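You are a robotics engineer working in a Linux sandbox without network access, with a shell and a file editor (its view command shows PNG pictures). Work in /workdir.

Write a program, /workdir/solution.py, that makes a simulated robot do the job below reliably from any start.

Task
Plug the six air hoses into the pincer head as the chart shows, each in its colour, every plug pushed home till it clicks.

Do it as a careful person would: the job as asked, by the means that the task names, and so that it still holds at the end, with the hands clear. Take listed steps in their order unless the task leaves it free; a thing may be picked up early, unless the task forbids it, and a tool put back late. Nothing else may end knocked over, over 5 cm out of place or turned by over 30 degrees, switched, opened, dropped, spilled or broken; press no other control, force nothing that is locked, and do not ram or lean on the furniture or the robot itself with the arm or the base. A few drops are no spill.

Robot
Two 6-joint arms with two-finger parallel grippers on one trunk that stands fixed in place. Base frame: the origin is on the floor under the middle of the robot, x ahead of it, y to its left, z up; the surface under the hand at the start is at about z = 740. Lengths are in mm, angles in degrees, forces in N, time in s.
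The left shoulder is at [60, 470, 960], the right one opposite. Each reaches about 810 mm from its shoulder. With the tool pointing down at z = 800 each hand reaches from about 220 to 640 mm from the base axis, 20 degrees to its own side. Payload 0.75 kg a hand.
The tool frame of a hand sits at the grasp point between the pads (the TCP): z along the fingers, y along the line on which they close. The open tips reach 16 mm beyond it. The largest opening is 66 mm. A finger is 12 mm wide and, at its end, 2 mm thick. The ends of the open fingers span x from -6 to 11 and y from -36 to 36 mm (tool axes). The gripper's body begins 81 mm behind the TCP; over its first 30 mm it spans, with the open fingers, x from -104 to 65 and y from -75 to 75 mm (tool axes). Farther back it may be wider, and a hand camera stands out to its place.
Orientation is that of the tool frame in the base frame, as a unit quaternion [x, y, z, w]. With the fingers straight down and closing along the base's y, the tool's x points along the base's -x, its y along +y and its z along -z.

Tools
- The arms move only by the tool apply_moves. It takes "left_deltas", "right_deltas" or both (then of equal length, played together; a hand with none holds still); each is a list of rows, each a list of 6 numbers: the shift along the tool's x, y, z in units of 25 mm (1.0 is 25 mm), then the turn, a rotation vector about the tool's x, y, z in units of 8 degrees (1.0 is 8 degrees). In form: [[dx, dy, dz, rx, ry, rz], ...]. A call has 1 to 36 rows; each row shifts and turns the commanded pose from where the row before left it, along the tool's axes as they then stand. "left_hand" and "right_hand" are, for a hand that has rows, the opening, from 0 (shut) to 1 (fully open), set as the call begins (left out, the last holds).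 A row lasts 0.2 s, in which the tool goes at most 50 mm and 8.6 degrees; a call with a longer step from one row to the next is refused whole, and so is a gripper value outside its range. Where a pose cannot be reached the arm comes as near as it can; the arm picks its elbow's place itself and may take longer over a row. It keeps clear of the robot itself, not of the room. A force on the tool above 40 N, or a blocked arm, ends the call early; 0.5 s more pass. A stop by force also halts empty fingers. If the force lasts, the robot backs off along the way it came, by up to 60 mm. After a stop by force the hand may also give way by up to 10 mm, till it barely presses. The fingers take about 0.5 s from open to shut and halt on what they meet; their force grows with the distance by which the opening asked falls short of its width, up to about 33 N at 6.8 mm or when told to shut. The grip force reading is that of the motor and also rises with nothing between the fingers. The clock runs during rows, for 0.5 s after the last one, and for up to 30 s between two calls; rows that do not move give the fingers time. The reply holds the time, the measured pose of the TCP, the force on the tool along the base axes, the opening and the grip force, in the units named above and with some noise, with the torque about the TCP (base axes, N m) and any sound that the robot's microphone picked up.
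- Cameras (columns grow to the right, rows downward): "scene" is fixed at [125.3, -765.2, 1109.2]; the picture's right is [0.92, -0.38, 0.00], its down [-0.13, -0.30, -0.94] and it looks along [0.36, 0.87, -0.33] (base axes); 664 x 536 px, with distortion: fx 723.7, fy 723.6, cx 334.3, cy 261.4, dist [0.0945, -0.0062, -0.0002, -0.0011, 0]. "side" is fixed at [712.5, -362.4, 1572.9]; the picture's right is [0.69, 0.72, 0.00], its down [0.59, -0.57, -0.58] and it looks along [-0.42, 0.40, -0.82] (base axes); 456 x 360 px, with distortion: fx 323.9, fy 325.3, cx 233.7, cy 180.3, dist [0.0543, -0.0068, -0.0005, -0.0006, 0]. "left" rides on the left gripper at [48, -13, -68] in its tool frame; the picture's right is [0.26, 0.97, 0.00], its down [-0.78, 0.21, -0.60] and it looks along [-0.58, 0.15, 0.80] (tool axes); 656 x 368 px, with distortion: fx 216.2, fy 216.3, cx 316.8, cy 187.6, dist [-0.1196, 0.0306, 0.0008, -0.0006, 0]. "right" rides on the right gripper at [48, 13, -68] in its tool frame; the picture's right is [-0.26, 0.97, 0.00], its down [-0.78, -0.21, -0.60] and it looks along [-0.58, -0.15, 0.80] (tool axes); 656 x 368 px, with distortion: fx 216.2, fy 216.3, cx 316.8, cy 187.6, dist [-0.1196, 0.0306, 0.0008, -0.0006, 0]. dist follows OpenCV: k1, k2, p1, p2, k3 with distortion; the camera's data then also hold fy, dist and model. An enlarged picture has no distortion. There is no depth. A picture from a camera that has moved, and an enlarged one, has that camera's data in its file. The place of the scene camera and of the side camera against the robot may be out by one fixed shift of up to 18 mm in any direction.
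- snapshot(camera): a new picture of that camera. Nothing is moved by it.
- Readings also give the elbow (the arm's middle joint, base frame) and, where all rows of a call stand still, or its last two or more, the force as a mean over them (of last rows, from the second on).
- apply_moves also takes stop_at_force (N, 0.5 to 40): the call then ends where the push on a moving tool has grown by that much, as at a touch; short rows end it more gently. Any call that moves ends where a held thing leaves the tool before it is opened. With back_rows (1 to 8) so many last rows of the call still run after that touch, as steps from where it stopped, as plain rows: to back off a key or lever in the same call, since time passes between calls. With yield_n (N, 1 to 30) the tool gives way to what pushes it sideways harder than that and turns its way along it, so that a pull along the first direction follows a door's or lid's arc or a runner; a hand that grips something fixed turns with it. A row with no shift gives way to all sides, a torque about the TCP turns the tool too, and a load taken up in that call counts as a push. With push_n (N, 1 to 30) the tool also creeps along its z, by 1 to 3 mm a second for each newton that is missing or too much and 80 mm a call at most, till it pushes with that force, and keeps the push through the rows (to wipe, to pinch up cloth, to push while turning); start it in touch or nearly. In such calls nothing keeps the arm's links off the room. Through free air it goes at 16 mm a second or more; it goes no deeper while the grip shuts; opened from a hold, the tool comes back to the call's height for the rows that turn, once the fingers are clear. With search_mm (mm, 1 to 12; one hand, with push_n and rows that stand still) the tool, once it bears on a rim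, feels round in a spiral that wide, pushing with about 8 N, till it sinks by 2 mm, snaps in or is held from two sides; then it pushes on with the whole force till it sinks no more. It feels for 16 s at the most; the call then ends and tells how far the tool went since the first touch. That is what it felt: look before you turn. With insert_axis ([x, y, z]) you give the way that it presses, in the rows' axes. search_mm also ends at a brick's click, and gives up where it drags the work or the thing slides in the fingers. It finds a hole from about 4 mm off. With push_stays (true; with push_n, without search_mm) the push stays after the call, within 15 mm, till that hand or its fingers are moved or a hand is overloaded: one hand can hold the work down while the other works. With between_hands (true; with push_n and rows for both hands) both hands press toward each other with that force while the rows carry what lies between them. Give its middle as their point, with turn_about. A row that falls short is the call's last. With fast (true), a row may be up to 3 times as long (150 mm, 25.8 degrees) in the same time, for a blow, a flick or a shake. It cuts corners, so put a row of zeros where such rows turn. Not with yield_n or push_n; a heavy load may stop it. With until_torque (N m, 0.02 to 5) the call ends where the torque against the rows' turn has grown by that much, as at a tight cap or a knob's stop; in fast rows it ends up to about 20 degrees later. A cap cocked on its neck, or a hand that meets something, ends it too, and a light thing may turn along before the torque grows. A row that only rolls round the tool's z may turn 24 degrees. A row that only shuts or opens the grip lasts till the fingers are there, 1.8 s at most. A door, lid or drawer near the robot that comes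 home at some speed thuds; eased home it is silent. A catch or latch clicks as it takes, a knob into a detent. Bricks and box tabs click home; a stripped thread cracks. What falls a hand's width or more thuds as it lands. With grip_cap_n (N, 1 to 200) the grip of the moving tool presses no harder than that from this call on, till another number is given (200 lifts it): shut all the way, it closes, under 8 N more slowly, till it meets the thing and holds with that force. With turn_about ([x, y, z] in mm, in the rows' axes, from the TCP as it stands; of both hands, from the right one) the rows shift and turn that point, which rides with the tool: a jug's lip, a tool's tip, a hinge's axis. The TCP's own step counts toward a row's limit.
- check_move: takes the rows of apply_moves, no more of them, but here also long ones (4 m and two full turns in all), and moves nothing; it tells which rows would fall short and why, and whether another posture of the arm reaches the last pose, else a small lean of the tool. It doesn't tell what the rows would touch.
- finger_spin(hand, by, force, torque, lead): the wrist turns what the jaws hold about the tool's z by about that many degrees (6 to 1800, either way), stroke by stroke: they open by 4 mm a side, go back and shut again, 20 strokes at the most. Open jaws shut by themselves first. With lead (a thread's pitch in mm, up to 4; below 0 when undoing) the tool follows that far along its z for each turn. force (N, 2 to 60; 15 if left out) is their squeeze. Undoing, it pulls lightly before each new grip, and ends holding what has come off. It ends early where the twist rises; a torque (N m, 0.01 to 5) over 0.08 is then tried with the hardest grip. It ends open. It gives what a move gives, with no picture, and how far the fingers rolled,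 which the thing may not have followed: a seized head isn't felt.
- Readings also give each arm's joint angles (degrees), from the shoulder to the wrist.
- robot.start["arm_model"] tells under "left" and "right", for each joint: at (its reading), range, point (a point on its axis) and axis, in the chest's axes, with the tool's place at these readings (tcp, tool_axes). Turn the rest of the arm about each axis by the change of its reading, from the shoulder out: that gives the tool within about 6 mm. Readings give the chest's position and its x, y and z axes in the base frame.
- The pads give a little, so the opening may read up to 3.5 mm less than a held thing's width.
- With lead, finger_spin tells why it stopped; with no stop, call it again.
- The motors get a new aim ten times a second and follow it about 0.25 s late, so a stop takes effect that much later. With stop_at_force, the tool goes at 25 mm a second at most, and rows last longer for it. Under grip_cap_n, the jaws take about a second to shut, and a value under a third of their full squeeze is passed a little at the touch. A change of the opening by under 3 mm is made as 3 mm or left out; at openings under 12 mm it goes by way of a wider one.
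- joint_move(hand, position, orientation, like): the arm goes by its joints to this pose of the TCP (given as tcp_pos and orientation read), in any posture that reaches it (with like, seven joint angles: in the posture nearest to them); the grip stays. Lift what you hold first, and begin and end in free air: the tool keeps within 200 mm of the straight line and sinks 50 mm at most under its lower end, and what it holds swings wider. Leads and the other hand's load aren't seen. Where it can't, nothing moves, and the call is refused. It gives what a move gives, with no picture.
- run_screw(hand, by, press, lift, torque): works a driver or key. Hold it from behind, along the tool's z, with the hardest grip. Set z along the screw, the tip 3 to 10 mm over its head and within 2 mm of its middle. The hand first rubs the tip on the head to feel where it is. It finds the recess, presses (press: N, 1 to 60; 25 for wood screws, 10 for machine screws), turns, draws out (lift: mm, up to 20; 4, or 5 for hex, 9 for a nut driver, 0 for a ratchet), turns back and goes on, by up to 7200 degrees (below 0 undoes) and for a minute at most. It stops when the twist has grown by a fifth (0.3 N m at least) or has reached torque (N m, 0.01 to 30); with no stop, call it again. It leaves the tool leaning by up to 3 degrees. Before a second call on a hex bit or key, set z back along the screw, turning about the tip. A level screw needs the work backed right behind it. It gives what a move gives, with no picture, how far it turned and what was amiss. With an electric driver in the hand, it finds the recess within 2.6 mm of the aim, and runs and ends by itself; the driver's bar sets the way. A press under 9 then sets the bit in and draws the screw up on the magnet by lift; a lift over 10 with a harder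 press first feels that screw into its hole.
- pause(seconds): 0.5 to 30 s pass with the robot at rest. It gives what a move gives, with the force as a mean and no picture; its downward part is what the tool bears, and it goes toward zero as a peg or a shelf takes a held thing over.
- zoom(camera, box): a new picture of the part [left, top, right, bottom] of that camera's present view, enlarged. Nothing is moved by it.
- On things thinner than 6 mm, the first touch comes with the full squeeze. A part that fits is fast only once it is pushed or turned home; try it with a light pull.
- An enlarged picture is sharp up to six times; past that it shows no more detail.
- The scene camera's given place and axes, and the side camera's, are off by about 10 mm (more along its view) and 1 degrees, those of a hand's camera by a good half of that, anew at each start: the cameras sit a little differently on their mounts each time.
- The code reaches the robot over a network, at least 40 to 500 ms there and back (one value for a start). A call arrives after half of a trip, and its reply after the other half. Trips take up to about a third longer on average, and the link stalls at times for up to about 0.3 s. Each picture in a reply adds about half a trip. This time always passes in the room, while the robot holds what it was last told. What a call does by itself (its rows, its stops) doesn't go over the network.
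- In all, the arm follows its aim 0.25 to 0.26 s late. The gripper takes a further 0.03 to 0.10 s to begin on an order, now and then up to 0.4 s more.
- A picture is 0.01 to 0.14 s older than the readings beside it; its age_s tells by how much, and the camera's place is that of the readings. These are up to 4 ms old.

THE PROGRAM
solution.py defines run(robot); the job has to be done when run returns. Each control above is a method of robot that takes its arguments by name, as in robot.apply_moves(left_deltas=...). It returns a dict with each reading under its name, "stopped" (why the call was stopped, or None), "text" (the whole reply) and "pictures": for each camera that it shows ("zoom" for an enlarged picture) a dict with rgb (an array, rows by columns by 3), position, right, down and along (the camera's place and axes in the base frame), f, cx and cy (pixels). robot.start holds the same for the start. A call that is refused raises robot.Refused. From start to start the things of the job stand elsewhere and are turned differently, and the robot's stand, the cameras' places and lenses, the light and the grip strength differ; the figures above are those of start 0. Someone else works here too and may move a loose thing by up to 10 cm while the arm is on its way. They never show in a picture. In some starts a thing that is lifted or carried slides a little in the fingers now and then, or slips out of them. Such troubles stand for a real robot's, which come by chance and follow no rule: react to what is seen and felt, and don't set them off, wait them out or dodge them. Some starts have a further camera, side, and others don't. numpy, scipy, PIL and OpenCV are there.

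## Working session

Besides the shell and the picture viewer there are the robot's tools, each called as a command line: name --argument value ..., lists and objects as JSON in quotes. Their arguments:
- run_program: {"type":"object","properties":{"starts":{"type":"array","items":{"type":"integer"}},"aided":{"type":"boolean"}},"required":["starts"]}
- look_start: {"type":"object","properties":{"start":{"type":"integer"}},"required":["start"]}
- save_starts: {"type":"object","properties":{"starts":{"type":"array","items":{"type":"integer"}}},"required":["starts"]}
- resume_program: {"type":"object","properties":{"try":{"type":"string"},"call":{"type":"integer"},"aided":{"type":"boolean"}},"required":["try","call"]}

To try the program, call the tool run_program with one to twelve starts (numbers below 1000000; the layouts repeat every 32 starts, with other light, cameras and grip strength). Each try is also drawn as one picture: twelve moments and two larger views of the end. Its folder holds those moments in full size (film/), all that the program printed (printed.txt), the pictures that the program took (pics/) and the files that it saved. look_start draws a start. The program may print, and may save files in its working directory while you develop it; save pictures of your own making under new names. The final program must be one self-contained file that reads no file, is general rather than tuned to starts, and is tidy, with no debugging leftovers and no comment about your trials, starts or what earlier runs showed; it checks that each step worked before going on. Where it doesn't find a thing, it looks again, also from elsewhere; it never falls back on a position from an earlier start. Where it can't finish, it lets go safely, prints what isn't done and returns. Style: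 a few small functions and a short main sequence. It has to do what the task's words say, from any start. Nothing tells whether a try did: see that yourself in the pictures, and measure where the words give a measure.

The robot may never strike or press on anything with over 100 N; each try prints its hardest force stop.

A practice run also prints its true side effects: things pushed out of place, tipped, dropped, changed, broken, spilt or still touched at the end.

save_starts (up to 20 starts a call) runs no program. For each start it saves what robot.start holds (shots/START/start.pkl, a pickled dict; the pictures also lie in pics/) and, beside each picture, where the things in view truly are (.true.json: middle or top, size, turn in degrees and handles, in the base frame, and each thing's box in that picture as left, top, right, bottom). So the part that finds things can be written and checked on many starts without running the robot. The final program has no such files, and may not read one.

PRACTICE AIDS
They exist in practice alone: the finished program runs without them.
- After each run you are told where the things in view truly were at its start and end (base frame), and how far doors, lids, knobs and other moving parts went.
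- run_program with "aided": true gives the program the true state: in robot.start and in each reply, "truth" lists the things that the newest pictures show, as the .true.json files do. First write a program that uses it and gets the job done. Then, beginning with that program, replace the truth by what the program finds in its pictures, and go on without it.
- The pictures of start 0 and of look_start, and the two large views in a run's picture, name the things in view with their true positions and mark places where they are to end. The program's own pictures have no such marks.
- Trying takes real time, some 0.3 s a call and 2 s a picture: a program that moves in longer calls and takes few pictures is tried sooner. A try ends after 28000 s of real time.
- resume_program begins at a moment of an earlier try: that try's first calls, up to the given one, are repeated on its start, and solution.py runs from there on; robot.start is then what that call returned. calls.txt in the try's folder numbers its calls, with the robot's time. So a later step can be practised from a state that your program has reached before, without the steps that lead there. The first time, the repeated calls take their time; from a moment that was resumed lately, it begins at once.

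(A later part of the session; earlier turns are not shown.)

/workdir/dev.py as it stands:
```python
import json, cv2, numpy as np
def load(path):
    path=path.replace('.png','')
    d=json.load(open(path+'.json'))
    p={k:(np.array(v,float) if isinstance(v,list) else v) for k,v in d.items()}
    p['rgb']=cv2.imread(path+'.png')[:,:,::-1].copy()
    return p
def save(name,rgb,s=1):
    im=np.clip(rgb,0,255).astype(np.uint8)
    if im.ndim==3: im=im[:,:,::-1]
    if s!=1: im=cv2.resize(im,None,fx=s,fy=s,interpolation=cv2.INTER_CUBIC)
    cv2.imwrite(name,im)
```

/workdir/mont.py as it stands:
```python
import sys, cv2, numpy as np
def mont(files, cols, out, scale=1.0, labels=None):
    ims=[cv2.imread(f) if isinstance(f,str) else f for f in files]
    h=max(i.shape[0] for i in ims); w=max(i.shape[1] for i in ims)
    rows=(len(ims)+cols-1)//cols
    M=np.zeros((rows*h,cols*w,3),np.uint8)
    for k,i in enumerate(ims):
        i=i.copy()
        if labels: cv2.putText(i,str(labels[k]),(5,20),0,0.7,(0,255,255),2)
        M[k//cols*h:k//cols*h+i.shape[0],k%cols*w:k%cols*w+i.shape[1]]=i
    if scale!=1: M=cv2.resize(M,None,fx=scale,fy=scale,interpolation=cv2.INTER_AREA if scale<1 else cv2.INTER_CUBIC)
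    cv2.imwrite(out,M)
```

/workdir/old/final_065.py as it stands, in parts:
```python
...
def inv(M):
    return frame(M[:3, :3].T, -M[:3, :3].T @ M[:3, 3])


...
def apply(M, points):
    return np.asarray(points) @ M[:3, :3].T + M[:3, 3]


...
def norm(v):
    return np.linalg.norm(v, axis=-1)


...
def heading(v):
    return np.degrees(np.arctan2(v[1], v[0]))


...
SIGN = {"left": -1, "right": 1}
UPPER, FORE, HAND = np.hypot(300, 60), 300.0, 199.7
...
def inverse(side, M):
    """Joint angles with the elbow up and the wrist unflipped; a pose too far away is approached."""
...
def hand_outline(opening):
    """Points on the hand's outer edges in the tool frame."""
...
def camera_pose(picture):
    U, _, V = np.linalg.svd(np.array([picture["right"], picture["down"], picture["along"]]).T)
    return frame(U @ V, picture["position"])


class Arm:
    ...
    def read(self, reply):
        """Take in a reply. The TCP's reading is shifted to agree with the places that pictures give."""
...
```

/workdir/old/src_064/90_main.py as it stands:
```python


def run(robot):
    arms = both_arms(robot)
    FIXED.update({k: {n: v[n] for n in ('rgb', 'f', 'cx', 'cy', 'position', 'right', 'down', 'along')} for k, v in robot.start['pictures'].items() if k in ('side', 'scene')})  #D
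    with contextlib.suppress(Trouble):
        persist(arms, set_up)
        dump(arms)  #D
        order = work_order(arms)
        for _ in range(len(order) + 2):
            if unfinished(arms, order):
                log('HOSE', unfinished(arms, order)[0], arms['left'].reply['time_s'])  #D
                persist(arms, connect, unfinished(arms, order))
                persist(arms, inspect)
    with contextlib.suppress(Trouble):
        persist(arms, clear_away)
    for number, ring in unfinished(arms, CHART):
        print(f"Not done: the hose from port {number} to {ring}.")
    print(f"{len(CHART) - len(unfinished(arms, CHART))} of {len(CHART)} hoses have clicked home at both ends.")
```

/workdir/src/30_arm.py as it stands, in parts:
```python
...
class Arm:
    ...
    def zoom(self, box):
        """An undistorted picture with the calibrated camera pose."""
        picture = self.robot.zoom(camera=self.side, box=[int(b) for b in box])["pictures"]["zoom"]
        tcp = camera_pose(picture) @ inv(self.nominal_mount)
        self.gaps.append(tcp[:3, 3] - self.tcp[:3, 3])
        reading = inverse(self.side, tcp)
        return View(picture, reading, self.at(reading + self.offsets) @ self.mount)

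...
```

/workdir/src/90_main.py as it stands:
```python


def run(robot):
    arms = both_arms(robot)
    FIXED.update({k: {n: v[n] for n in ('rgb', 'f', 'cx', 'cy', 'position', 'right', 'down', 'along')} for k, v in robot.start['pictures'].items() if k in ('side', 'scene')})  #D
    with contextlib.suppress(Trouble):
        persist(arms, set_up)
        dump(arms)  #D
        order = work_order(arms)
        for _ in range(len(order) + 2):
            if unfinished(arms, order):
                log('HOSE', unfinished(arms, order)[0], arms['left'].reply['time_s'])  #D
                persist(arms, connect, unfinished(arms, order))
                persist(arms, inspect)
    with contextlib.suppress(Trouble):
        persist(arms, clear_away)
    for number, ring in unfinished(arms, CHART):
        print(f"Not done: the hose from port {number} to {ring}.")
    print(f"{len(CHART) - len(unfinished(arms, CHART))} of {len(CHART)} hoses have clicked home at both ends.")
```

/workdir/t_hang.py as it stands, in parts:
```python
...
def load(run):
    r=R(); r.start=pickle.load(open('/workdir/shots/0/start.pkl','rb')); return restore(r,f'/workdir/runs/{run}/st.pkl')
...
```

View /workdir/v/e1.png

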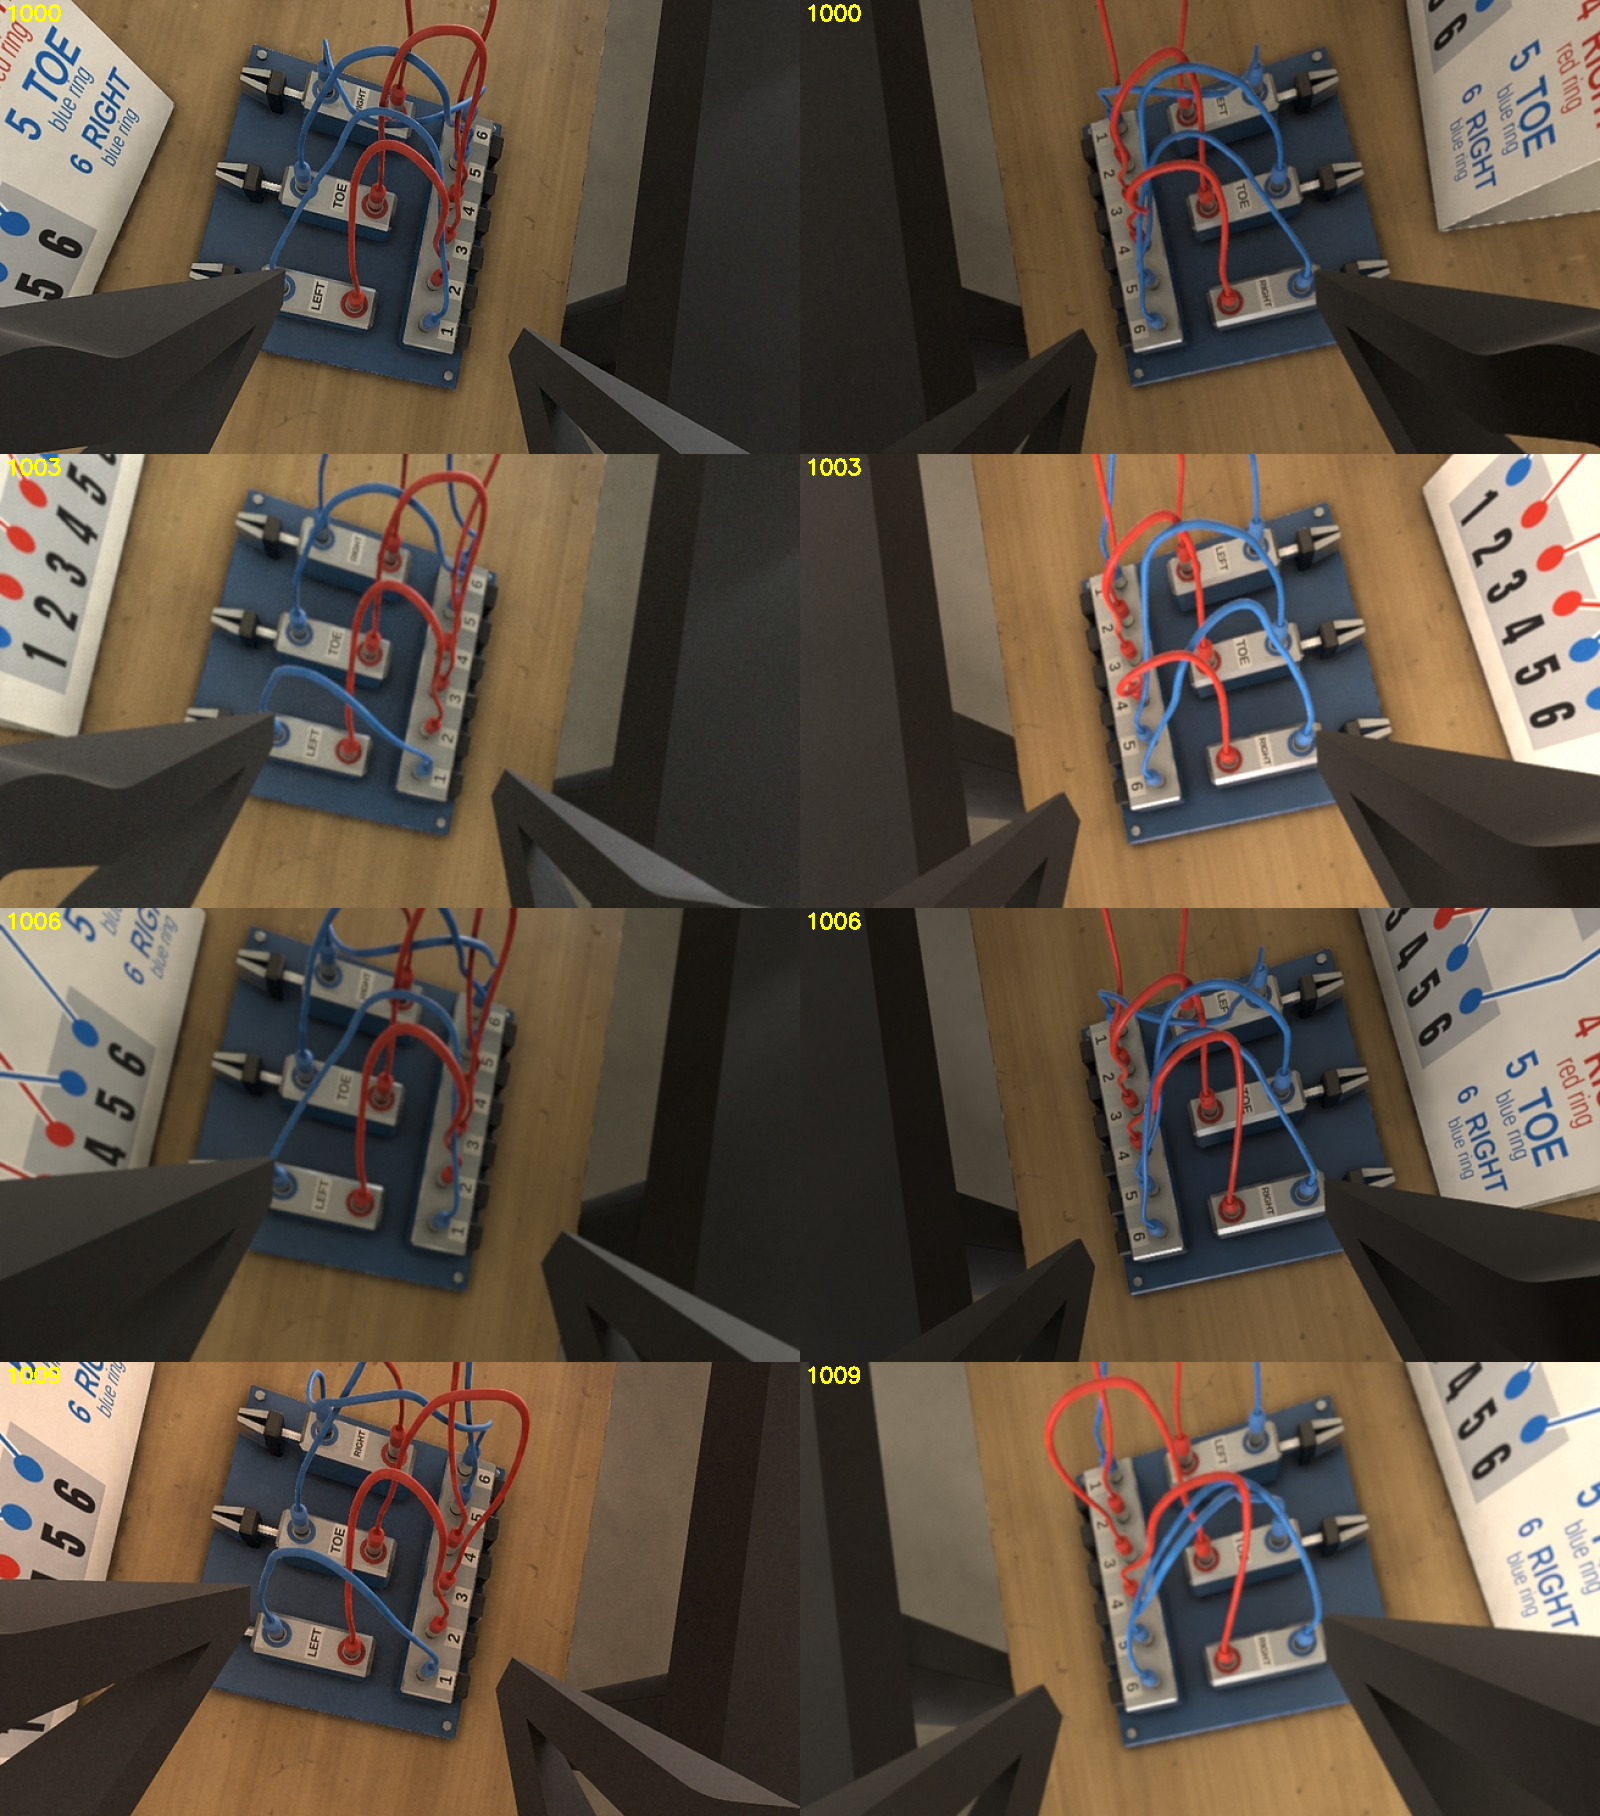

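View /workdir/v/e2.png

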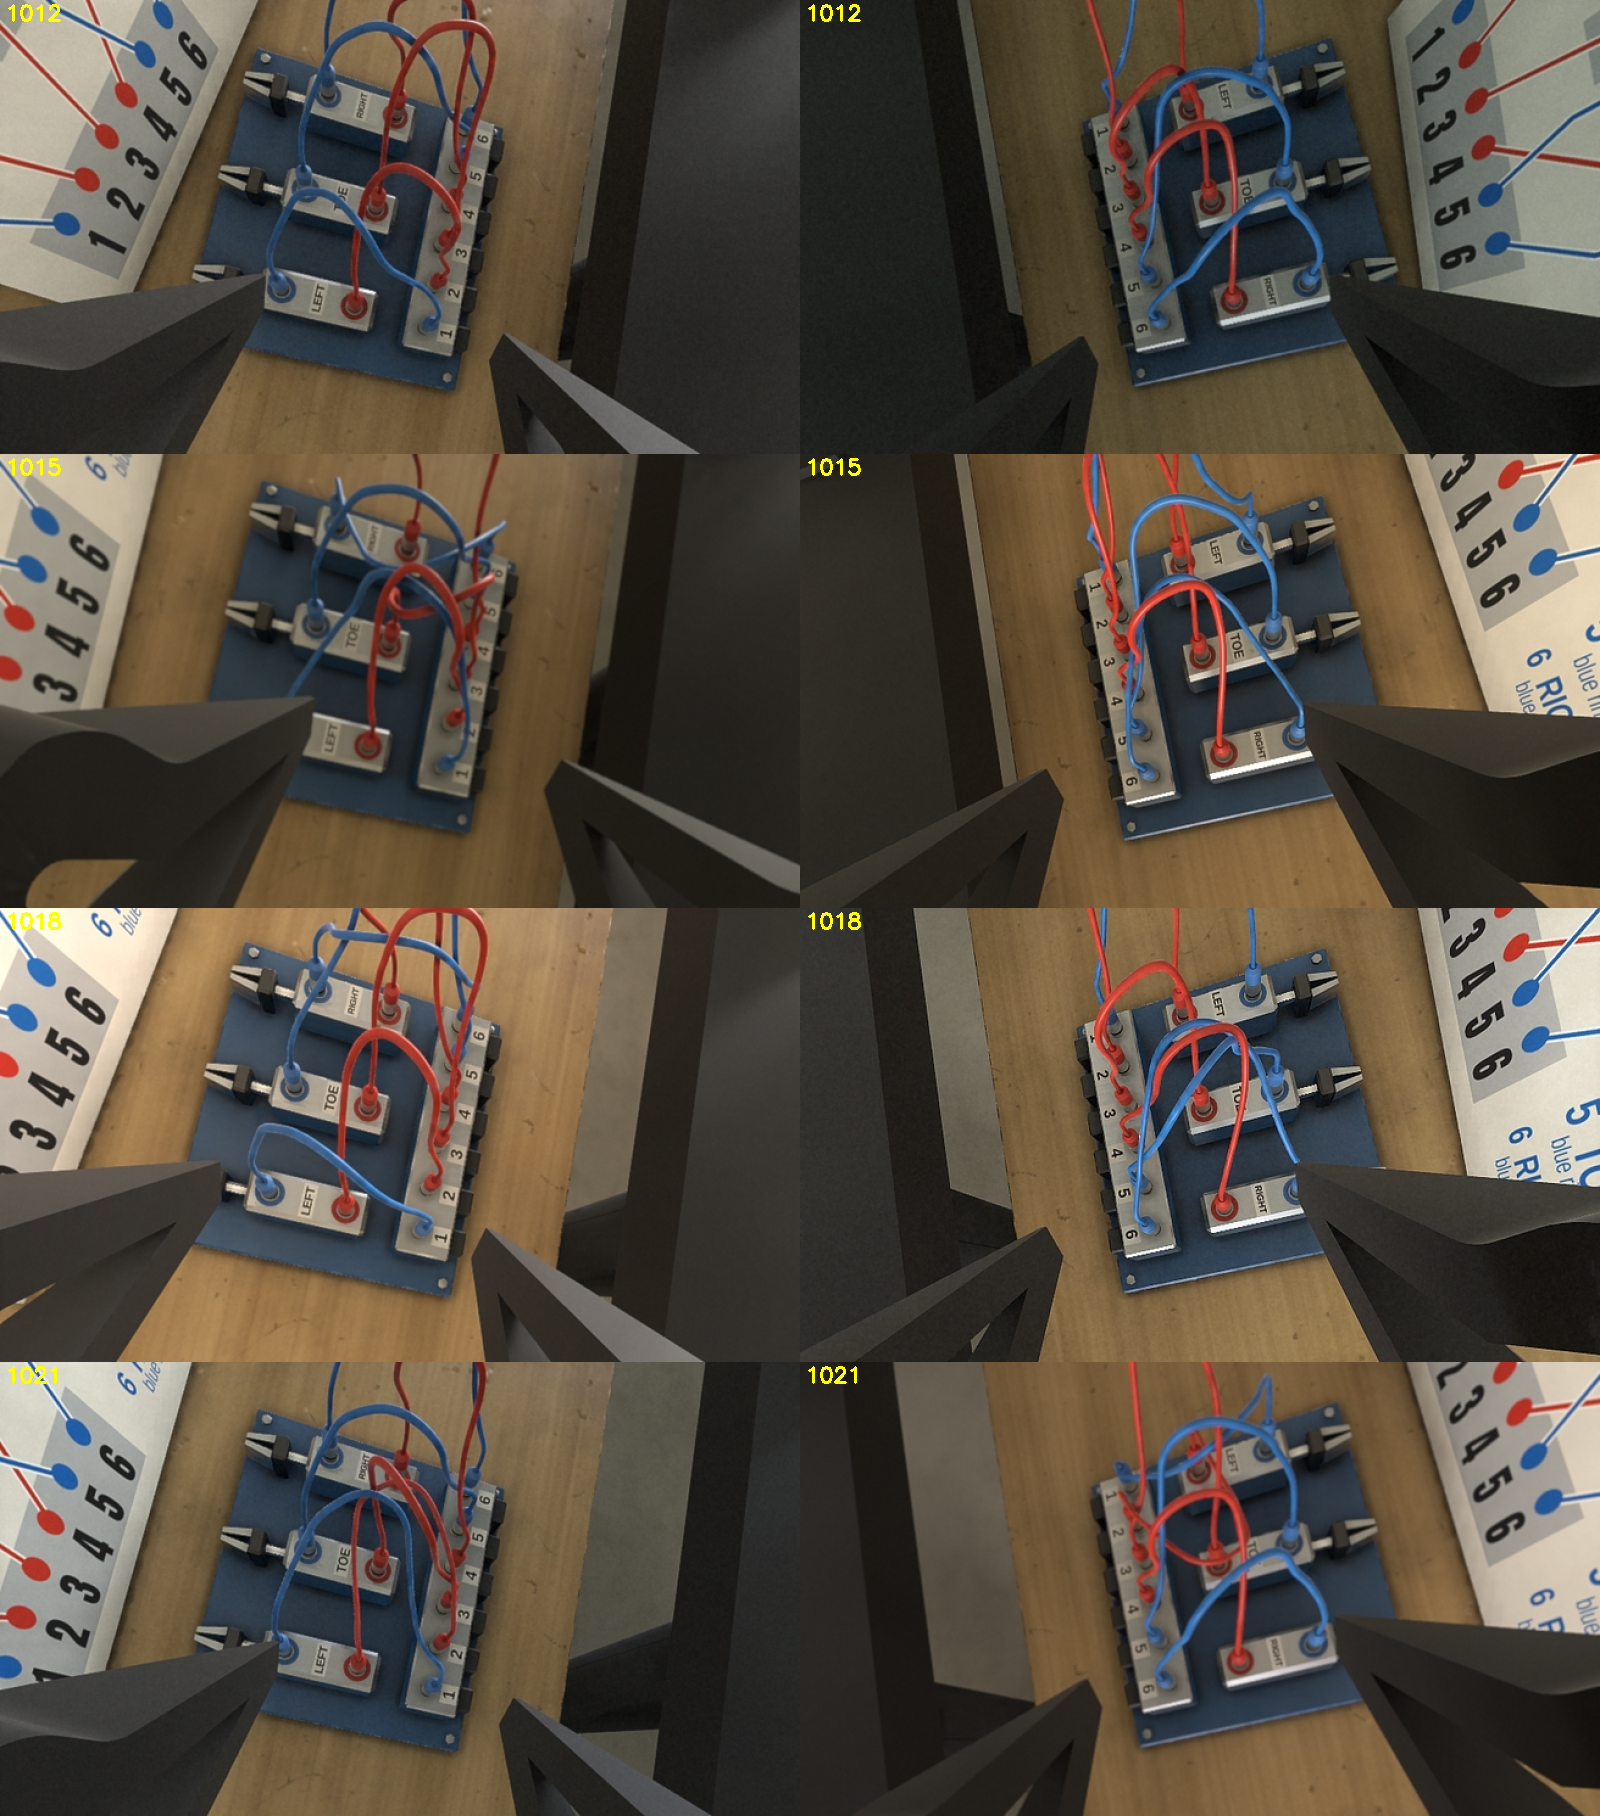

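View /workdir/v/e3.png

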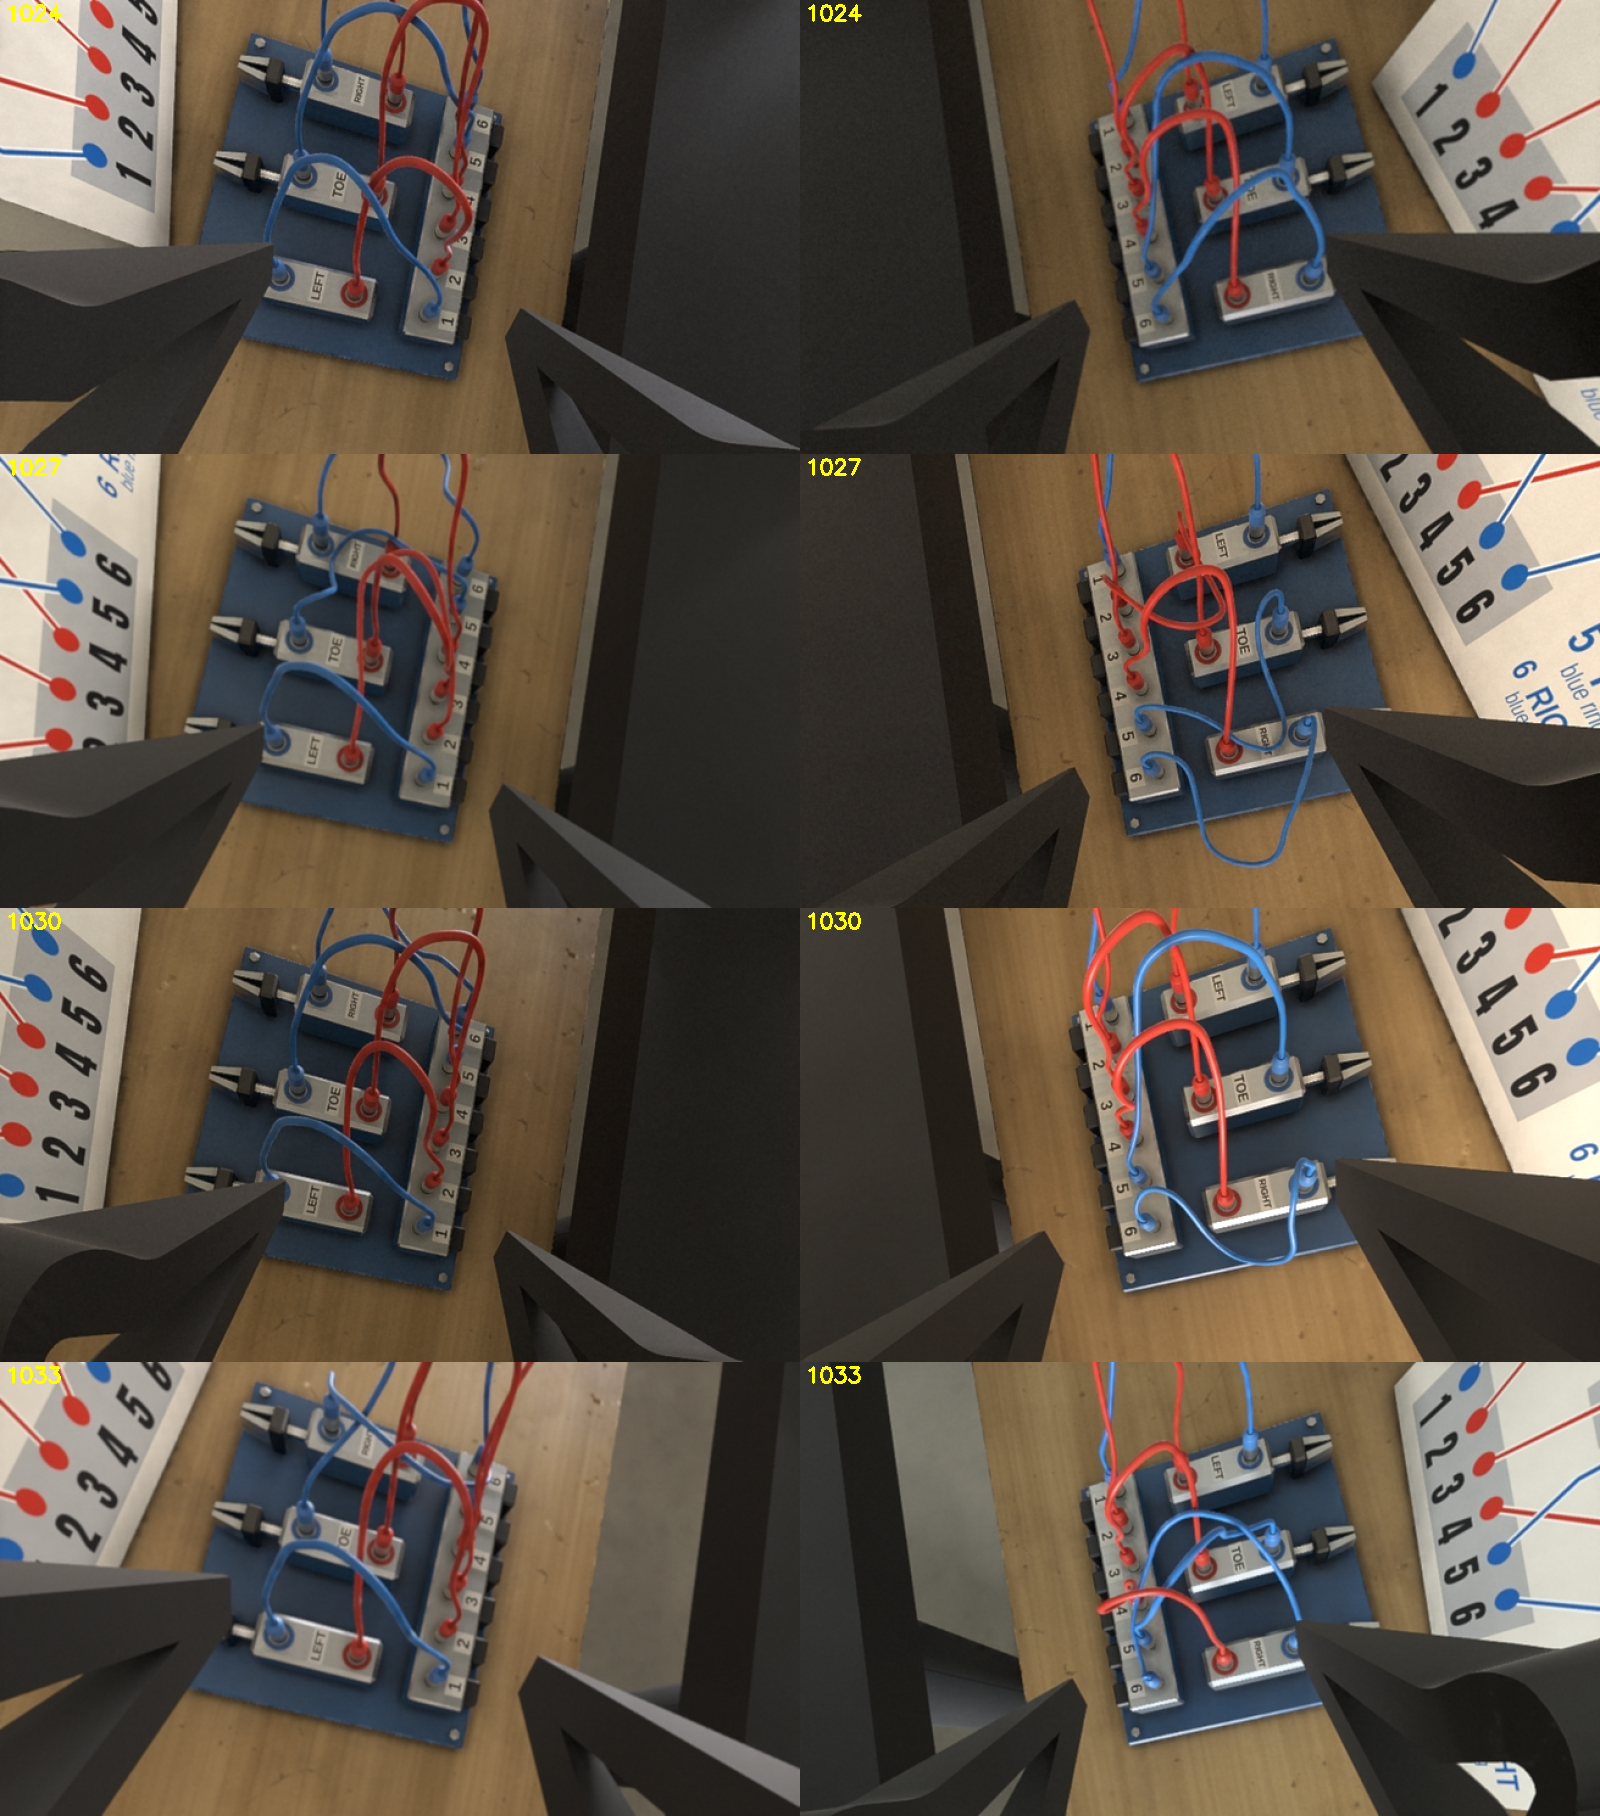

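```bash
cd /workdir; d=runs/065_start1030; ls $d/pics | wc -l; ls $d/pics | head -20; ls $d/film; cat mk.sh final.sh lg.sh tr.sh; grep -l "other arm" runs/*/printed.txt
```

```text
242
000_left.json
000_left.png
000_right.json
000_right.png
000_scene.json
000_scene.png
000_side.json
000_side.png
005_zoom.json
005_zoom.png
007_zoom.json
007_zoom.png
010_zoom.json
010_zoom.png
012_zoom.json
012_zoom.png
015_zoom.json
015_zoom.png
017_zoom.json
017_zoom.png
00_0s.png
01_60s.png
02_104s.png
03_179s.png
04_270s.png
05_427s.png
06_588s.png
07_872s.png
08_1030s.png
09_1270s.png
10_1485s.png
11_1756s.png
#!/bin/bash
# dev build: library + helpers + main (or an experiment)
cd /workdir; cat src/[0-8]*.py devrun.py ${1:-src/90_main.py} > solution.py; python3 -m py_compile solution.py
#!/bin/bash
# final build
cd /workdir; cat src/[0-8]*.py src/90_main.py | grep -v '#D$' > ${1:-solution.py}; python3 -m py_compile ${1:-solution.py}
#!/bin/bash
# compact log
grep -v '^   [lr] \|  press\|^route\|^plugs\|^sight\|^ \+\[\|^near [rb][el][du]\|^HOME\|^above' runs/$1/log.txt | sed 's/ \+/ /g; s/\(hanging [^]]*\] [^,]*\),.*/\1/' | cut -c1-${2:-120}
#!/bin/bash
# lines before the k-th trouble: tr.sh run k before [after]
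f=runs/$1/log.txt; n=$(grep -n "^TROUBLE" $f | sed -n "$2p" | cut -d: -f1); [ -z "$n" ] && n=$(wc -l < $f)
sed -n "$((n-$3)),$((n+${4:-0}))p" $f | sed 's/ \+/ /g; s/\[ /[/g; s/stopped in row \([0-9]*\).*passed its limit at/STOP \1/; s/(the readings.*//; s/\.0\b//g' | cut -c1-${W:-135}
runs/065_start1030/printed.txt
```

```bash
cd /workdir; grep -n "#D" src/* | head -80; ls; ls runs/064_start150
```

```text
src/00_head.py:14:import pickle  #D
src/00_head.py:15:np.set_printoptions(suppress=True, precision=1, linewidth=200)  #D
src/00_head.py:16:LOG = open('log.txt', 'a')  #D
src/00_head.py:17:def log(*a): print(*a, file=LOG, flush=True)  #D
src/30_arm.py:78:        self.target = self.at(q0 + self.offsets)[:3, 3]  #D
src/30_arm.py:135:        odd = [l for l in reply['text'].split('\n') if not l.startswith(('time_s', 'left_', 'right_', 'chest', 'left joints', 'right joints'))]  #D
src/30_arm.py:136:        for a in rows: log('  ', a.side[0], reply['time_s'], 'p', a.pose[:3, 3], 'e', a.pose[:3, 3] - a.target, 'F', a.force, 'q', a.q.round().astype(int), 'w', a.width, reply['stopped'] or '', *odd)  #D
src/50_plug.py:21:    def __repr__(self): return f'{self.colour}{self.centre}h{heading(self.axis):.0f}p{np.degrees(np.arcsin(self.axis[2])):.0f}s{self.score:.2f}'  #D
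src/60_cell.py:28:    if lift.max() > 0: log('route', arm.side, len(shares), 'lift', lift.max().round(), lift[0].round(), lift[-1].round())  #D
src/60_cell.py:92:    log('sight', [int(c is not None) for r, c in sightings])  #D
src/60_cell.py:106:    log('cal', arm.side, len(sightings), inv(arm.base)[:3, 3], x, 'res %.2f %.2f' % (np.median(abs(fit.fun[:-18])) / 5, abs(fit.fun[:-18]).max() / 5))  #D
src/65_find.py:35:    keep(view, 'survey', plugs)  #D
src/65_find.py:73:    log('hanging', near, plugs)  #D
src/68_plan.py:124:    log('plugs', plugs, '\n', totals.T)  #D
src/70_pick.py:12:    log('shut', arm.held.centre, arm.held.axis * 10)  #D
src/70_pick.py:22:            log('SNAG')  #D
src/70_pick.py:56:    log('near', arm.side, plug, style)  #D
src/70_pick.py:58:    log('near', plug); keep(view, 'near', plug)  #D
src/70_pick.py:63:        log('BESIDE')  #D
src/70_pick.py:145:            keep(views[-1], 'hang', spot)  #D
src/70_pick.py:160:    peek(arm, meeting_place(arm) + 150 * Z, 300, 'scene')  #D
src/75_insert.py:24:    log('held', arm.held.centre, 'tip', arm.held.at(TIP), 'ang %.1f %.1f' % (heading(arm.held.axis[[0, 2]]), np.degrees(arm.held.axis[1])), [round(float(f.score), 2) for f in fits])  #D
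src/75_insert.py:25:    for v in views: keep(v, 'held', arm.plug)  #D
src/75_insert.py:46:        log('     press', force, 'sunk %.1f' % (M[2, 3] - arm.pose[2, 3]), side, wiggle)  #D
src/75_insert.py:55:    log('PORT', port, arm.side, yaw, round(min(best_yaw(arm, port, **options)[0], 999)), arm.reply['time_s'])  #D
src/75_insert.py:72:            if not radius: keep(arm.look(PORTS[arm.pushing] + 15 * Z, 60), 'above', arm.plug, PORTS[arm.pushing]); log('above', arm.plug.at(TIP) - PORTS[arm.pushing])  #D
src/75_insert.py:78:            log('PECK', radius, angle, arm.plug.at(TIP) - PORTS[arm.pushing])  #D
src/75_insert.py:99:    log('started', arm.plug.at(TIP) - hole)  #D
src/75_insert.py:103:    log('stands', '%.2f' % hole_contrast(view, port)); keep(view, 'stands', port)  #D
src/75_insert.py:158:        log('MISSED')  #D
src/75_insert.py:167:        log('contact', arm.pose[:3, 3] - M[:3, 3])  #D
src/75_insert.py:175:    log('HOME', port)  #D
src/80_job.py:91:        keep(view, 'inspect', dict(arm.plugged)); log('inspect', *('%s%.1f' % ('*' * (p in arm.plugged), hole_contrast(view, p)) for p in PORTS))  #D
src/80_job.py:96:    peek(arms['left'], [50, 0, 30], 170)  #D
src/80_job.py:111:            log('TROUBLE', trouble, arms['left'].reply['time_s'])  #D
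src/80_job.py:112:            peek(arms['left'], [50, 0, 100], 450, 'scene')  #D
src/90_main.py:5:    FIXED.update({k: {n: v[n] for n in ('rgb', 'f', 'cx', 'cy', 'position', 'right', 'down', 'along')} for k, v in robot.start['pictures'].items() if k in ('side', 'scene')})  #D
src/90_main.py:8:        dump(arms)  #D
src/90_main.py:12:                log('HOSE', unfinished(arms, order)[0], arms['left'].reply['time_s'])  #D
__pycache__
base.py
cal0.py
cn.sh
dev.py
devrun.py
e.py
e_full.py
e_hook.py
e_res.py
e_roll.py
e_slump.py
e_snag.py
e_snag2.py
e_tmp.py
e_two.py
ends.py
entry.py
exp0.py
ext.py
fin.py
final.sh
first.py
heads.pkl
kin.py
kv.py
lag.py
last.py
lg.sh
lib.py
log.txt
m1.py
mk.sh
mont.py
old
pairs.py
pics
pk.py
plan_test.py
plot.py
pushes.py
ring.py
roll.sh
runs
seq.py
shots
show.py
solution.py
src
start0
t.py
t10.py
t11.py
t12.py
t2.py
t3.py
t4.py
t5.py
t6.py
t7.py
t8.py
t9.py
t_beside.py
t_chart.py
t_choose.py
t_hang.py
t_reach.py
t_yaw.py
t_yaw2.py
tr.sh
truth.py
v
vis0.py
vis1.py
calls.txt
film
film.png
log.txt
pics
printed.txt
solution.py
st.pkl
views.pks
```

```bash
cd /workdir; d=runs/065_start1030; cat $d/pics/010_zoom.json; echo; python3 - <<'EOF'
import glob,json
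d='runs/065_start1030'
calls=[l.split() for l in open(d+'/calls.txt')]
z=[c for c in calls if c[3]=='zoom']
f=sorted(glob.glob(d+'/pics/*zoom.json'),key=lambda x:int(x.split('/')[-1].split('_')[0]))
print(len(z),len(f))
prev=0
for c,x in list(zip(z,f))[32:]:
    j=json.load(open(x))
    seg=calls[prev:int(c[0])-1]; prev=int(c[0])
    print(c[0],c[1],x.split('/')[-1][:4],[round(v) for v in j['position']],round(j['f']),len(seg), 'P' if any(s[3]=='pause' for s in seg) else '')
EOF
```

```text
{"position": [262.9, -56.1, 900.3], "right": [-0.2639, 0.957, -0.1205], "down": [0.3658, 0.215, 0.9055], "along": [0.8925, 0.1949, -0.4068], "f": 298.2, "cx": 322.2, "cy": 296.1, "age_s": 0.048}
117 117
75 194.0 098_ [400, 317, 1007] 264 74 
76 195.3 099_ [403, -412, 1008] 264 0 
78 200.2 101_ [436, 234, 864] 858 1 
89 240.0 115_ [205, -125, 1078] 569 10 P
92 246.6 118_ [314, -181, 1085] 544 2 P
100 269.9 128_ [392, -173, 960] 509 7 
101 270.3 129_ [280, 16, 1015] 1166 0 
117 297.8 146_ [387, -173, 883] 796 15 
120 306.7 150_ [214, 4, 962] 726 2 
121 306.9 151_ [258, -198, 1030] 1174 0 
135 330.7 166_ [210, 5, 883] 1024 13 
170 426.7 206_ [409, 119, 1096] 298 34 
173 433.9 209_ [410, -219, 1100] 298 2 
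175 437.6 211_ [399, 311, 1010] 264 1 
176 438.9 212_ [403, -411, 1017] 264 0 
178 445.0 214_ [541, -278, 856] 639 1 
188 483.0 226_ [223, 113, 1074] 572 9 P
191 489.4 229_ [318, 163, 1083] 547 2 P
199 509.2 238_ [452, 76, 956] 690 7 
200 509.4 239_ [324, -133, 1018] 1177 0 
219 543.7 259_ [449, 75, 877] 937 18 
222 554.4 263_ [216, -142, 966] 530 2 
223 554.7 264_ [258, 37, 1025] 1166 0 
238 580.1 279_ [213, -138, 889] 814 14 
274 667.3 318_ [410, 118, 1095] 298 35 
277 674.5 321_ [410, -218, 1098] 298 2 
279 678.2 323_ [402, 314, 1011] 264 1 
280 679.5 324_ [401, -410, 1017] 264 0 
282 685.5 326_ [306, -266, 866] 701 1 
293 726.3 338_ [222, 114, 1072] 575 10 P
296 732.8 341_ [316, 162, 1083] 545 2 P
304 756.9 350_ [390, 170, 960] 700 7 
305 757.1 351_ [267, -41, 1017] 1200 0 
320 783.6 367_ [385, 171, 877] 958 14 
323 793.1 370_ [214, 45, 962] 532 2 
324 793.4 371_ [287, 189, 1025] 1177 0 
340 820.6 387_ [211, 45, 876] 815 15 
375 908.7 424_ [410, 123, 1099] 298 34 
378 915.9 427_ [409, -217, 1097] 298 2 
380 919.6 430_ [402, 314, 1012] 264 1 
381 921.0 431_ [401, -411, 1019] 264 0 
383 926.0 433_ [437, -335, 860] 655 1 
395 966.9 445_ [221, 114, 1073] 578 11 P
398 973.5 449_ [317, 162, 1082] 547 2 P
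406 994.2 457_ [451, 172, 956] 698 7 
407 994.5 458_ [331, -42, 1017] 1190 0 
422 1020.5 473_ [450, 171, 876] 975 14 
425 1030.2 477_ [214, 86, 964] 533 2 
426 1030.5 478_ [285, 228, 1025] 1176 0 
437 1049.0 489_ [211, 66, 963] 530 10 
438 1049.3 490_ [305, 218, 1020] 1149 0 
453 1074.7 505_ [209, 63, 880] 839 14 
487 1148.6 541_ [409, 123, 1100] 298 33 
490 1155.8 544_ [409, -217, 1099] 298 2 
492 1159.5 546_ [402, 313, 1012] 264 1 
493 1160.8 547_ [401, -410, 1016] 264 0 
495 1165.7 549_ [324, 173, 859] 789 1 
506 1205.4 561_ [206, -127, 1077] 575 10 P
509 1212.1 564_ [312, -180, 1087] 537 2 P
523 1246.5 578_ [222, 112, 1078] 567 13 P
526 1253.0 581_ [314, 167, 1082] 561 2 P
534 1281.9 590_ [432, -267, 955] 498 7 
535 1282.1 591_ [334, -85, 1019] 1157 0 
551 1310.2 607_ [432, -259, 892] 750 15 
554 1318.6 610_ [213, -58, 964] 691 2 
555 1318.9 611_ [288, -253, 1030] 1197 0 
571 1346.0 628_ [211, -58, 881] 995 15 
586 1397.3 643_ [326, -277, 961] 505 14 
587 1397.5 644_ [212, -86, 1015] 1190 0 
604 1426.1 662_ [320, -274, 876] 737 16 
638 1498.6 697_ [409, 121, 1099] 298 33 
641 1505.8 700_ [409, -218, 1100] 298 2 
643 1509.5 702_ [402, 314, 1011] 264 1 
644 1510.9 703_ [402, -410, 1016] 264 0 
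646 1516.8 705_ [529, 170, 866] 869 1 
656 1554.7 715_ [203, -127, 1075] 585 9 P
659 1561.4 718_ [312, -182, 1088] 540 2 P
667 1586.4 727_ [391, -268, 954] 512 7 
668 1586.6 728_ [281, -78, 1014] 1174 0 
686 1619.0 746_ [387, -267, 889] 754 17 
689 1627.1 749_ [206, -82, 967] 734 2 
690 1627.3 750_ [319, -261, 1028] 1200 0 
707 1657.5 768_ [208, -82, 883] 1012 16 
742 1745.5 804_ [407, 118, 1093] 298 34 
745 1752.7 807_ [411, -219, 1100] 298 2 
```

```bash
cd /workdir; sed -n 420,455p runs/065_start1030/calls.txt | tr '\n' ';'; python3 - <<'EOF'
import cv2
from mont import mont
d='runs/065_start1030/'
fs=[d+'pics/%s_zoom.png'%n for n in (477,478,489,490)]+[d+'film/08_1030s.png']
ims=[cv2.imread(f) for f in fs]
print([i.shape for i in ims])
ims=[cv2.resize(i,(700,int(700*i.shape[0]/i.shape[1]))) for i in ims[:4]]
mont(ims,2,'v/a.png',1,['477','478','489','490'])
EOF
```

```text
420 1019.3 s apply_moves;421 1020.4 s apply_moves;422 1020.5 s zoom;423 1023.1 s apply_moves;424 1030.1 s apply_moves;425 1030.2 s zoom;426 1030.5 s zoom;427 1035.1 s apply_moves;428 1037.0 s apply_moves;429 1038.2 s apply_moves;430 1039.5 s apply_moves;431 1041.0 s apply_moves;432 1042.4 s apply_moves;433 1043.7 s apply_moves;434 1044.9 s apply_moves;435 1046.2 s apply_moves;436 1048.9 s apply_moves;437 1049.0 s zoom;438 1049.3 s zoom;439 1053.4 s apply_moves;440 1055.9 s apply_moves;441 1057.9 s apply_moves;442 1060.0 s apply_moves;443 1061.4 s apply_moves;444 1062.9 s apply_moves;445 1064.3 s apply_moves;446 1065.8 s apply_moves;447 1067.3 s apply_moves;448 1068.7 s apply_moves;449 1071.0 s apply_moves;450 1072.3 s apply_moves;451 1073.5 s apply_moves;452 1074.6 s apply_moves;453 1074.7 s zoom;454 1082.7 s apply_moves;455 1083.6 s apply_moves;[(373, 656, 3), (373, 656, 3), (373, 656, 3), (373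, 656, 3), (400, 640, 3)]
```

View /workdir/runs/065_start1030/film/08_1030s.png

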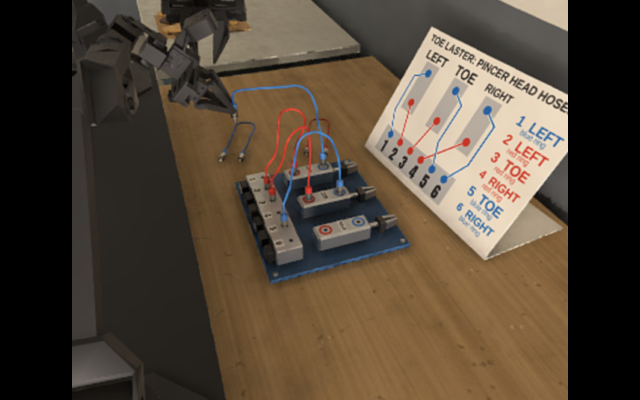

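```bash
cd /workdir; cat lib.py; cat devrun.py; cat > t_gap.py <<'EOF'
import json,glob,sys
exec(open('old/final_065.py').read())
np.set_printoptions(suppress=True,precision=1,linewidth=200)
d='runs/065_start1030/pics/'
def tool(n,side):
    j=json.load(open(d+n+'_zoom.json'))
    j0=json.load(open(d+'000_%s.json'%side))
    s=SIGN[side]
    right=np.array([0.26*-s,0.97,0]);down=np.array([-0.78,-0.21*s,-0.6]);along=np.array([-0.58,-0.15*s,0.8])
    m=camera_pose(dict(right=right,down=down,along=along,position=[47.5,12.6*s,-67.6]))
    return camera_pose(j)@inv(m)
for a,b in (('477','478'),('489','490')):
    R,L=tool(a,'right'),tool(b,'left')
    for side,M in (('right',R),('left',L)):
        q=inverse(side,M)
        print(side,M[:3,3],'yaw',heading(M[:2,2]),'wrist',apply(M,-HAND*Z),'q',q)
    A,B=apply(R,hand_outline(14)),apply(L,hand_outline(28))
    D=norm(A[:,None]-B);i,j=np.unravel_index(D.argmin(),D.shape)
    print('gap',D.min(),hand_outline(14)[i],hand_outline(28)[j],A[i])
EOF
python3 t_gap.py
```

```text
import glob,os
exec(''.join(open(f).read() for f in sorted(glob.glob('/workdir/src/[0-8]*.py'))).replace("open('log.txt', 'a')","open('/dev/null','w')")+open('/workdir/devrun.py').read())
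from dev import load,save


class FakeRobot:
    def __init__(s,n=0): s.start=pickle.load(open(f'/workdir/shots/{n}/start.pkl','rb'))
def fake(hx,hy):
    arms=both_arms(FakeRobot())
    for a in arms.values(): a.base=frame(p=(-hx,-hy,-783)); a.mount=a.nominal_mount
    return arms


FIXED = {}


def dump(arms, name='st.pkl', extra=None):
    pickle.dump(({s: (a.base, a.offsets, a.mount, a.nominal_mount, {k: a.lens[k] for k in ('rgb', 'f', 'cx', 'cy', 'position', 'right', 'down', 'along')}, a.gaps) for s, a in arms.items()}, FIXED, extra), open(name, 'wb'))


def restore(robot, name):
    st, fixed, extra = pickle.load(open(name, 'rb')); FIXED.update(fixed)
    robot.start['pictures'] = {s: v[4] for s, v in st.items()}
    arms = both_arms(robot)
    for s, a in arms.items(): a.base, a.offsets, a.mount, a.nominal_mount, _, a.gaps = st[s]; a.read(robot.start)
    return arms if extra is None else (arms, extra)


def fresh(robot):
    FIXED.update({k: {n: v[n] for n in ('rgb', 'f', 'cx', 'cy', 'position', 'right', 'down', 'along')} for k, v in robot.start['pictures'].items() if k in ('side', 'scene')})
    return both_arms(robot)


def peek(arm, c, half=200, cam=None):
    cam = cam or ('side' if 'side' in FIXED else 'scene'); c = apply(inv(arm.base), np.array(c, float))
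    sc = FIXED[cam]; u = View(sc, None, camera_pose(sc)).project(c); k = half * sc['f'] / norm(c - sc['position']); h, w = sc['rgb'].shape[:2]
    return arm.robot.zoom(camera=cam, box=[max(0, int(u[0] - k)), max(0, int(u[1] - .8 * k)), min(w, int(u[0] + k)), min(h, int(u[1] + .8 * k))])


def plain(x):
    if isinstance(x, Plug): return dict(colour=x.colour, centre=x.centre, axis=x.axis, score=x.score)
    return [plain(y) for y in x] if isinstance(x, (list, tuple)) else x


def unplain(x):
    if isinstance(x, dict) and "axis" in x: return Plug(**x)
    return [unplain(y) for y in x] if isinstance(x, (list, tuple)) else x


def keep(view, tag, *extra):
    with open('views.pks', 'ab') as f: pickle.dump((tag, cv2.imencode('.jpg', view.rgb[:, :, ::-1], [1, 97, cv2.IMWRITE_JPEG_SAMPLING_FACTOR, cv2.IMWRITE_JPEG_SAMPLING_FACTOR_444])[1], view.f, view.centre, view.pose, plain(extra)), f)
    return view


def views(path):
    out = []
    if path.endswith('pkl'):
        return [(tag, View(dict(rgb=cv2.imdecode(png, 1), f=f, cx=c[0], cy=c[1]), None, pose), extra) for tag, png, f, c, pose, extra in pickle.load(open(path, 'rb'))]
    with open(sorted(glob.glob('/workdir/runs/' + path + '*/views.pks'), key=len)[0], 'rb') as file:
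        while file.peek(1):
            tag, png, f, c, pose, extra = pickle.load(file)
            out.append((tag, View(dict(rgb=cv2.imdecode(png, 1)[:, :, ::-1].copy(), f=f, cx=c[0], cy=c[1]), None, pose), unplain(extra)))
    return out


def draw(view, c, d=None, im=None, col=(0, 255, 0)):
    if d is None: c, d = c.centre, c.axis
    im = view.rgb.copy() if im is None else im
    for u in view.project(on_plug(view.eye, c, d, plug_edges())): cv2.circle(im, tuple((u * 16).astype(int)), 14, col, -1, 16, 4)
    return im
right [292.4  57.3 956.5] yaw -11.725719123020422 wrist [ 143.3   88.3 1085.7] q [ 81.5  48.9  46.1 -49.6  89.2  95.1]
left [ 270.1  146.3 1012.4] yaw -109.05109826867232 wrist [ 317.   282.3 1150.9] q [ 36.1  -3.8 115.8  50.7  62.9 -95.2]
gap 7.173058212493297 [-24.   77.  -88.6] [-11.8 -14.  -10.4] [ 256.4  143.8 1031.3]
right [292.8  51.5 956. ] yaw -2.5257479068328306 wrist [ 140.7   58.2 1085.3] q [ 81.3  40.7  61.5 -50.9  77.5  93.8]
left [ 274.6  140.6 1007.1] yaw -122.06264898701126 wrist [ 351.7  263.8 1144.1] q [  35.3    3.6  108.2   49.4   73.  -100.9]
gap 15.27478169741255 [-24.  77. -73.] [ -6.4 -14.    2.8] [ 254.7  130.9 1019.9]
```

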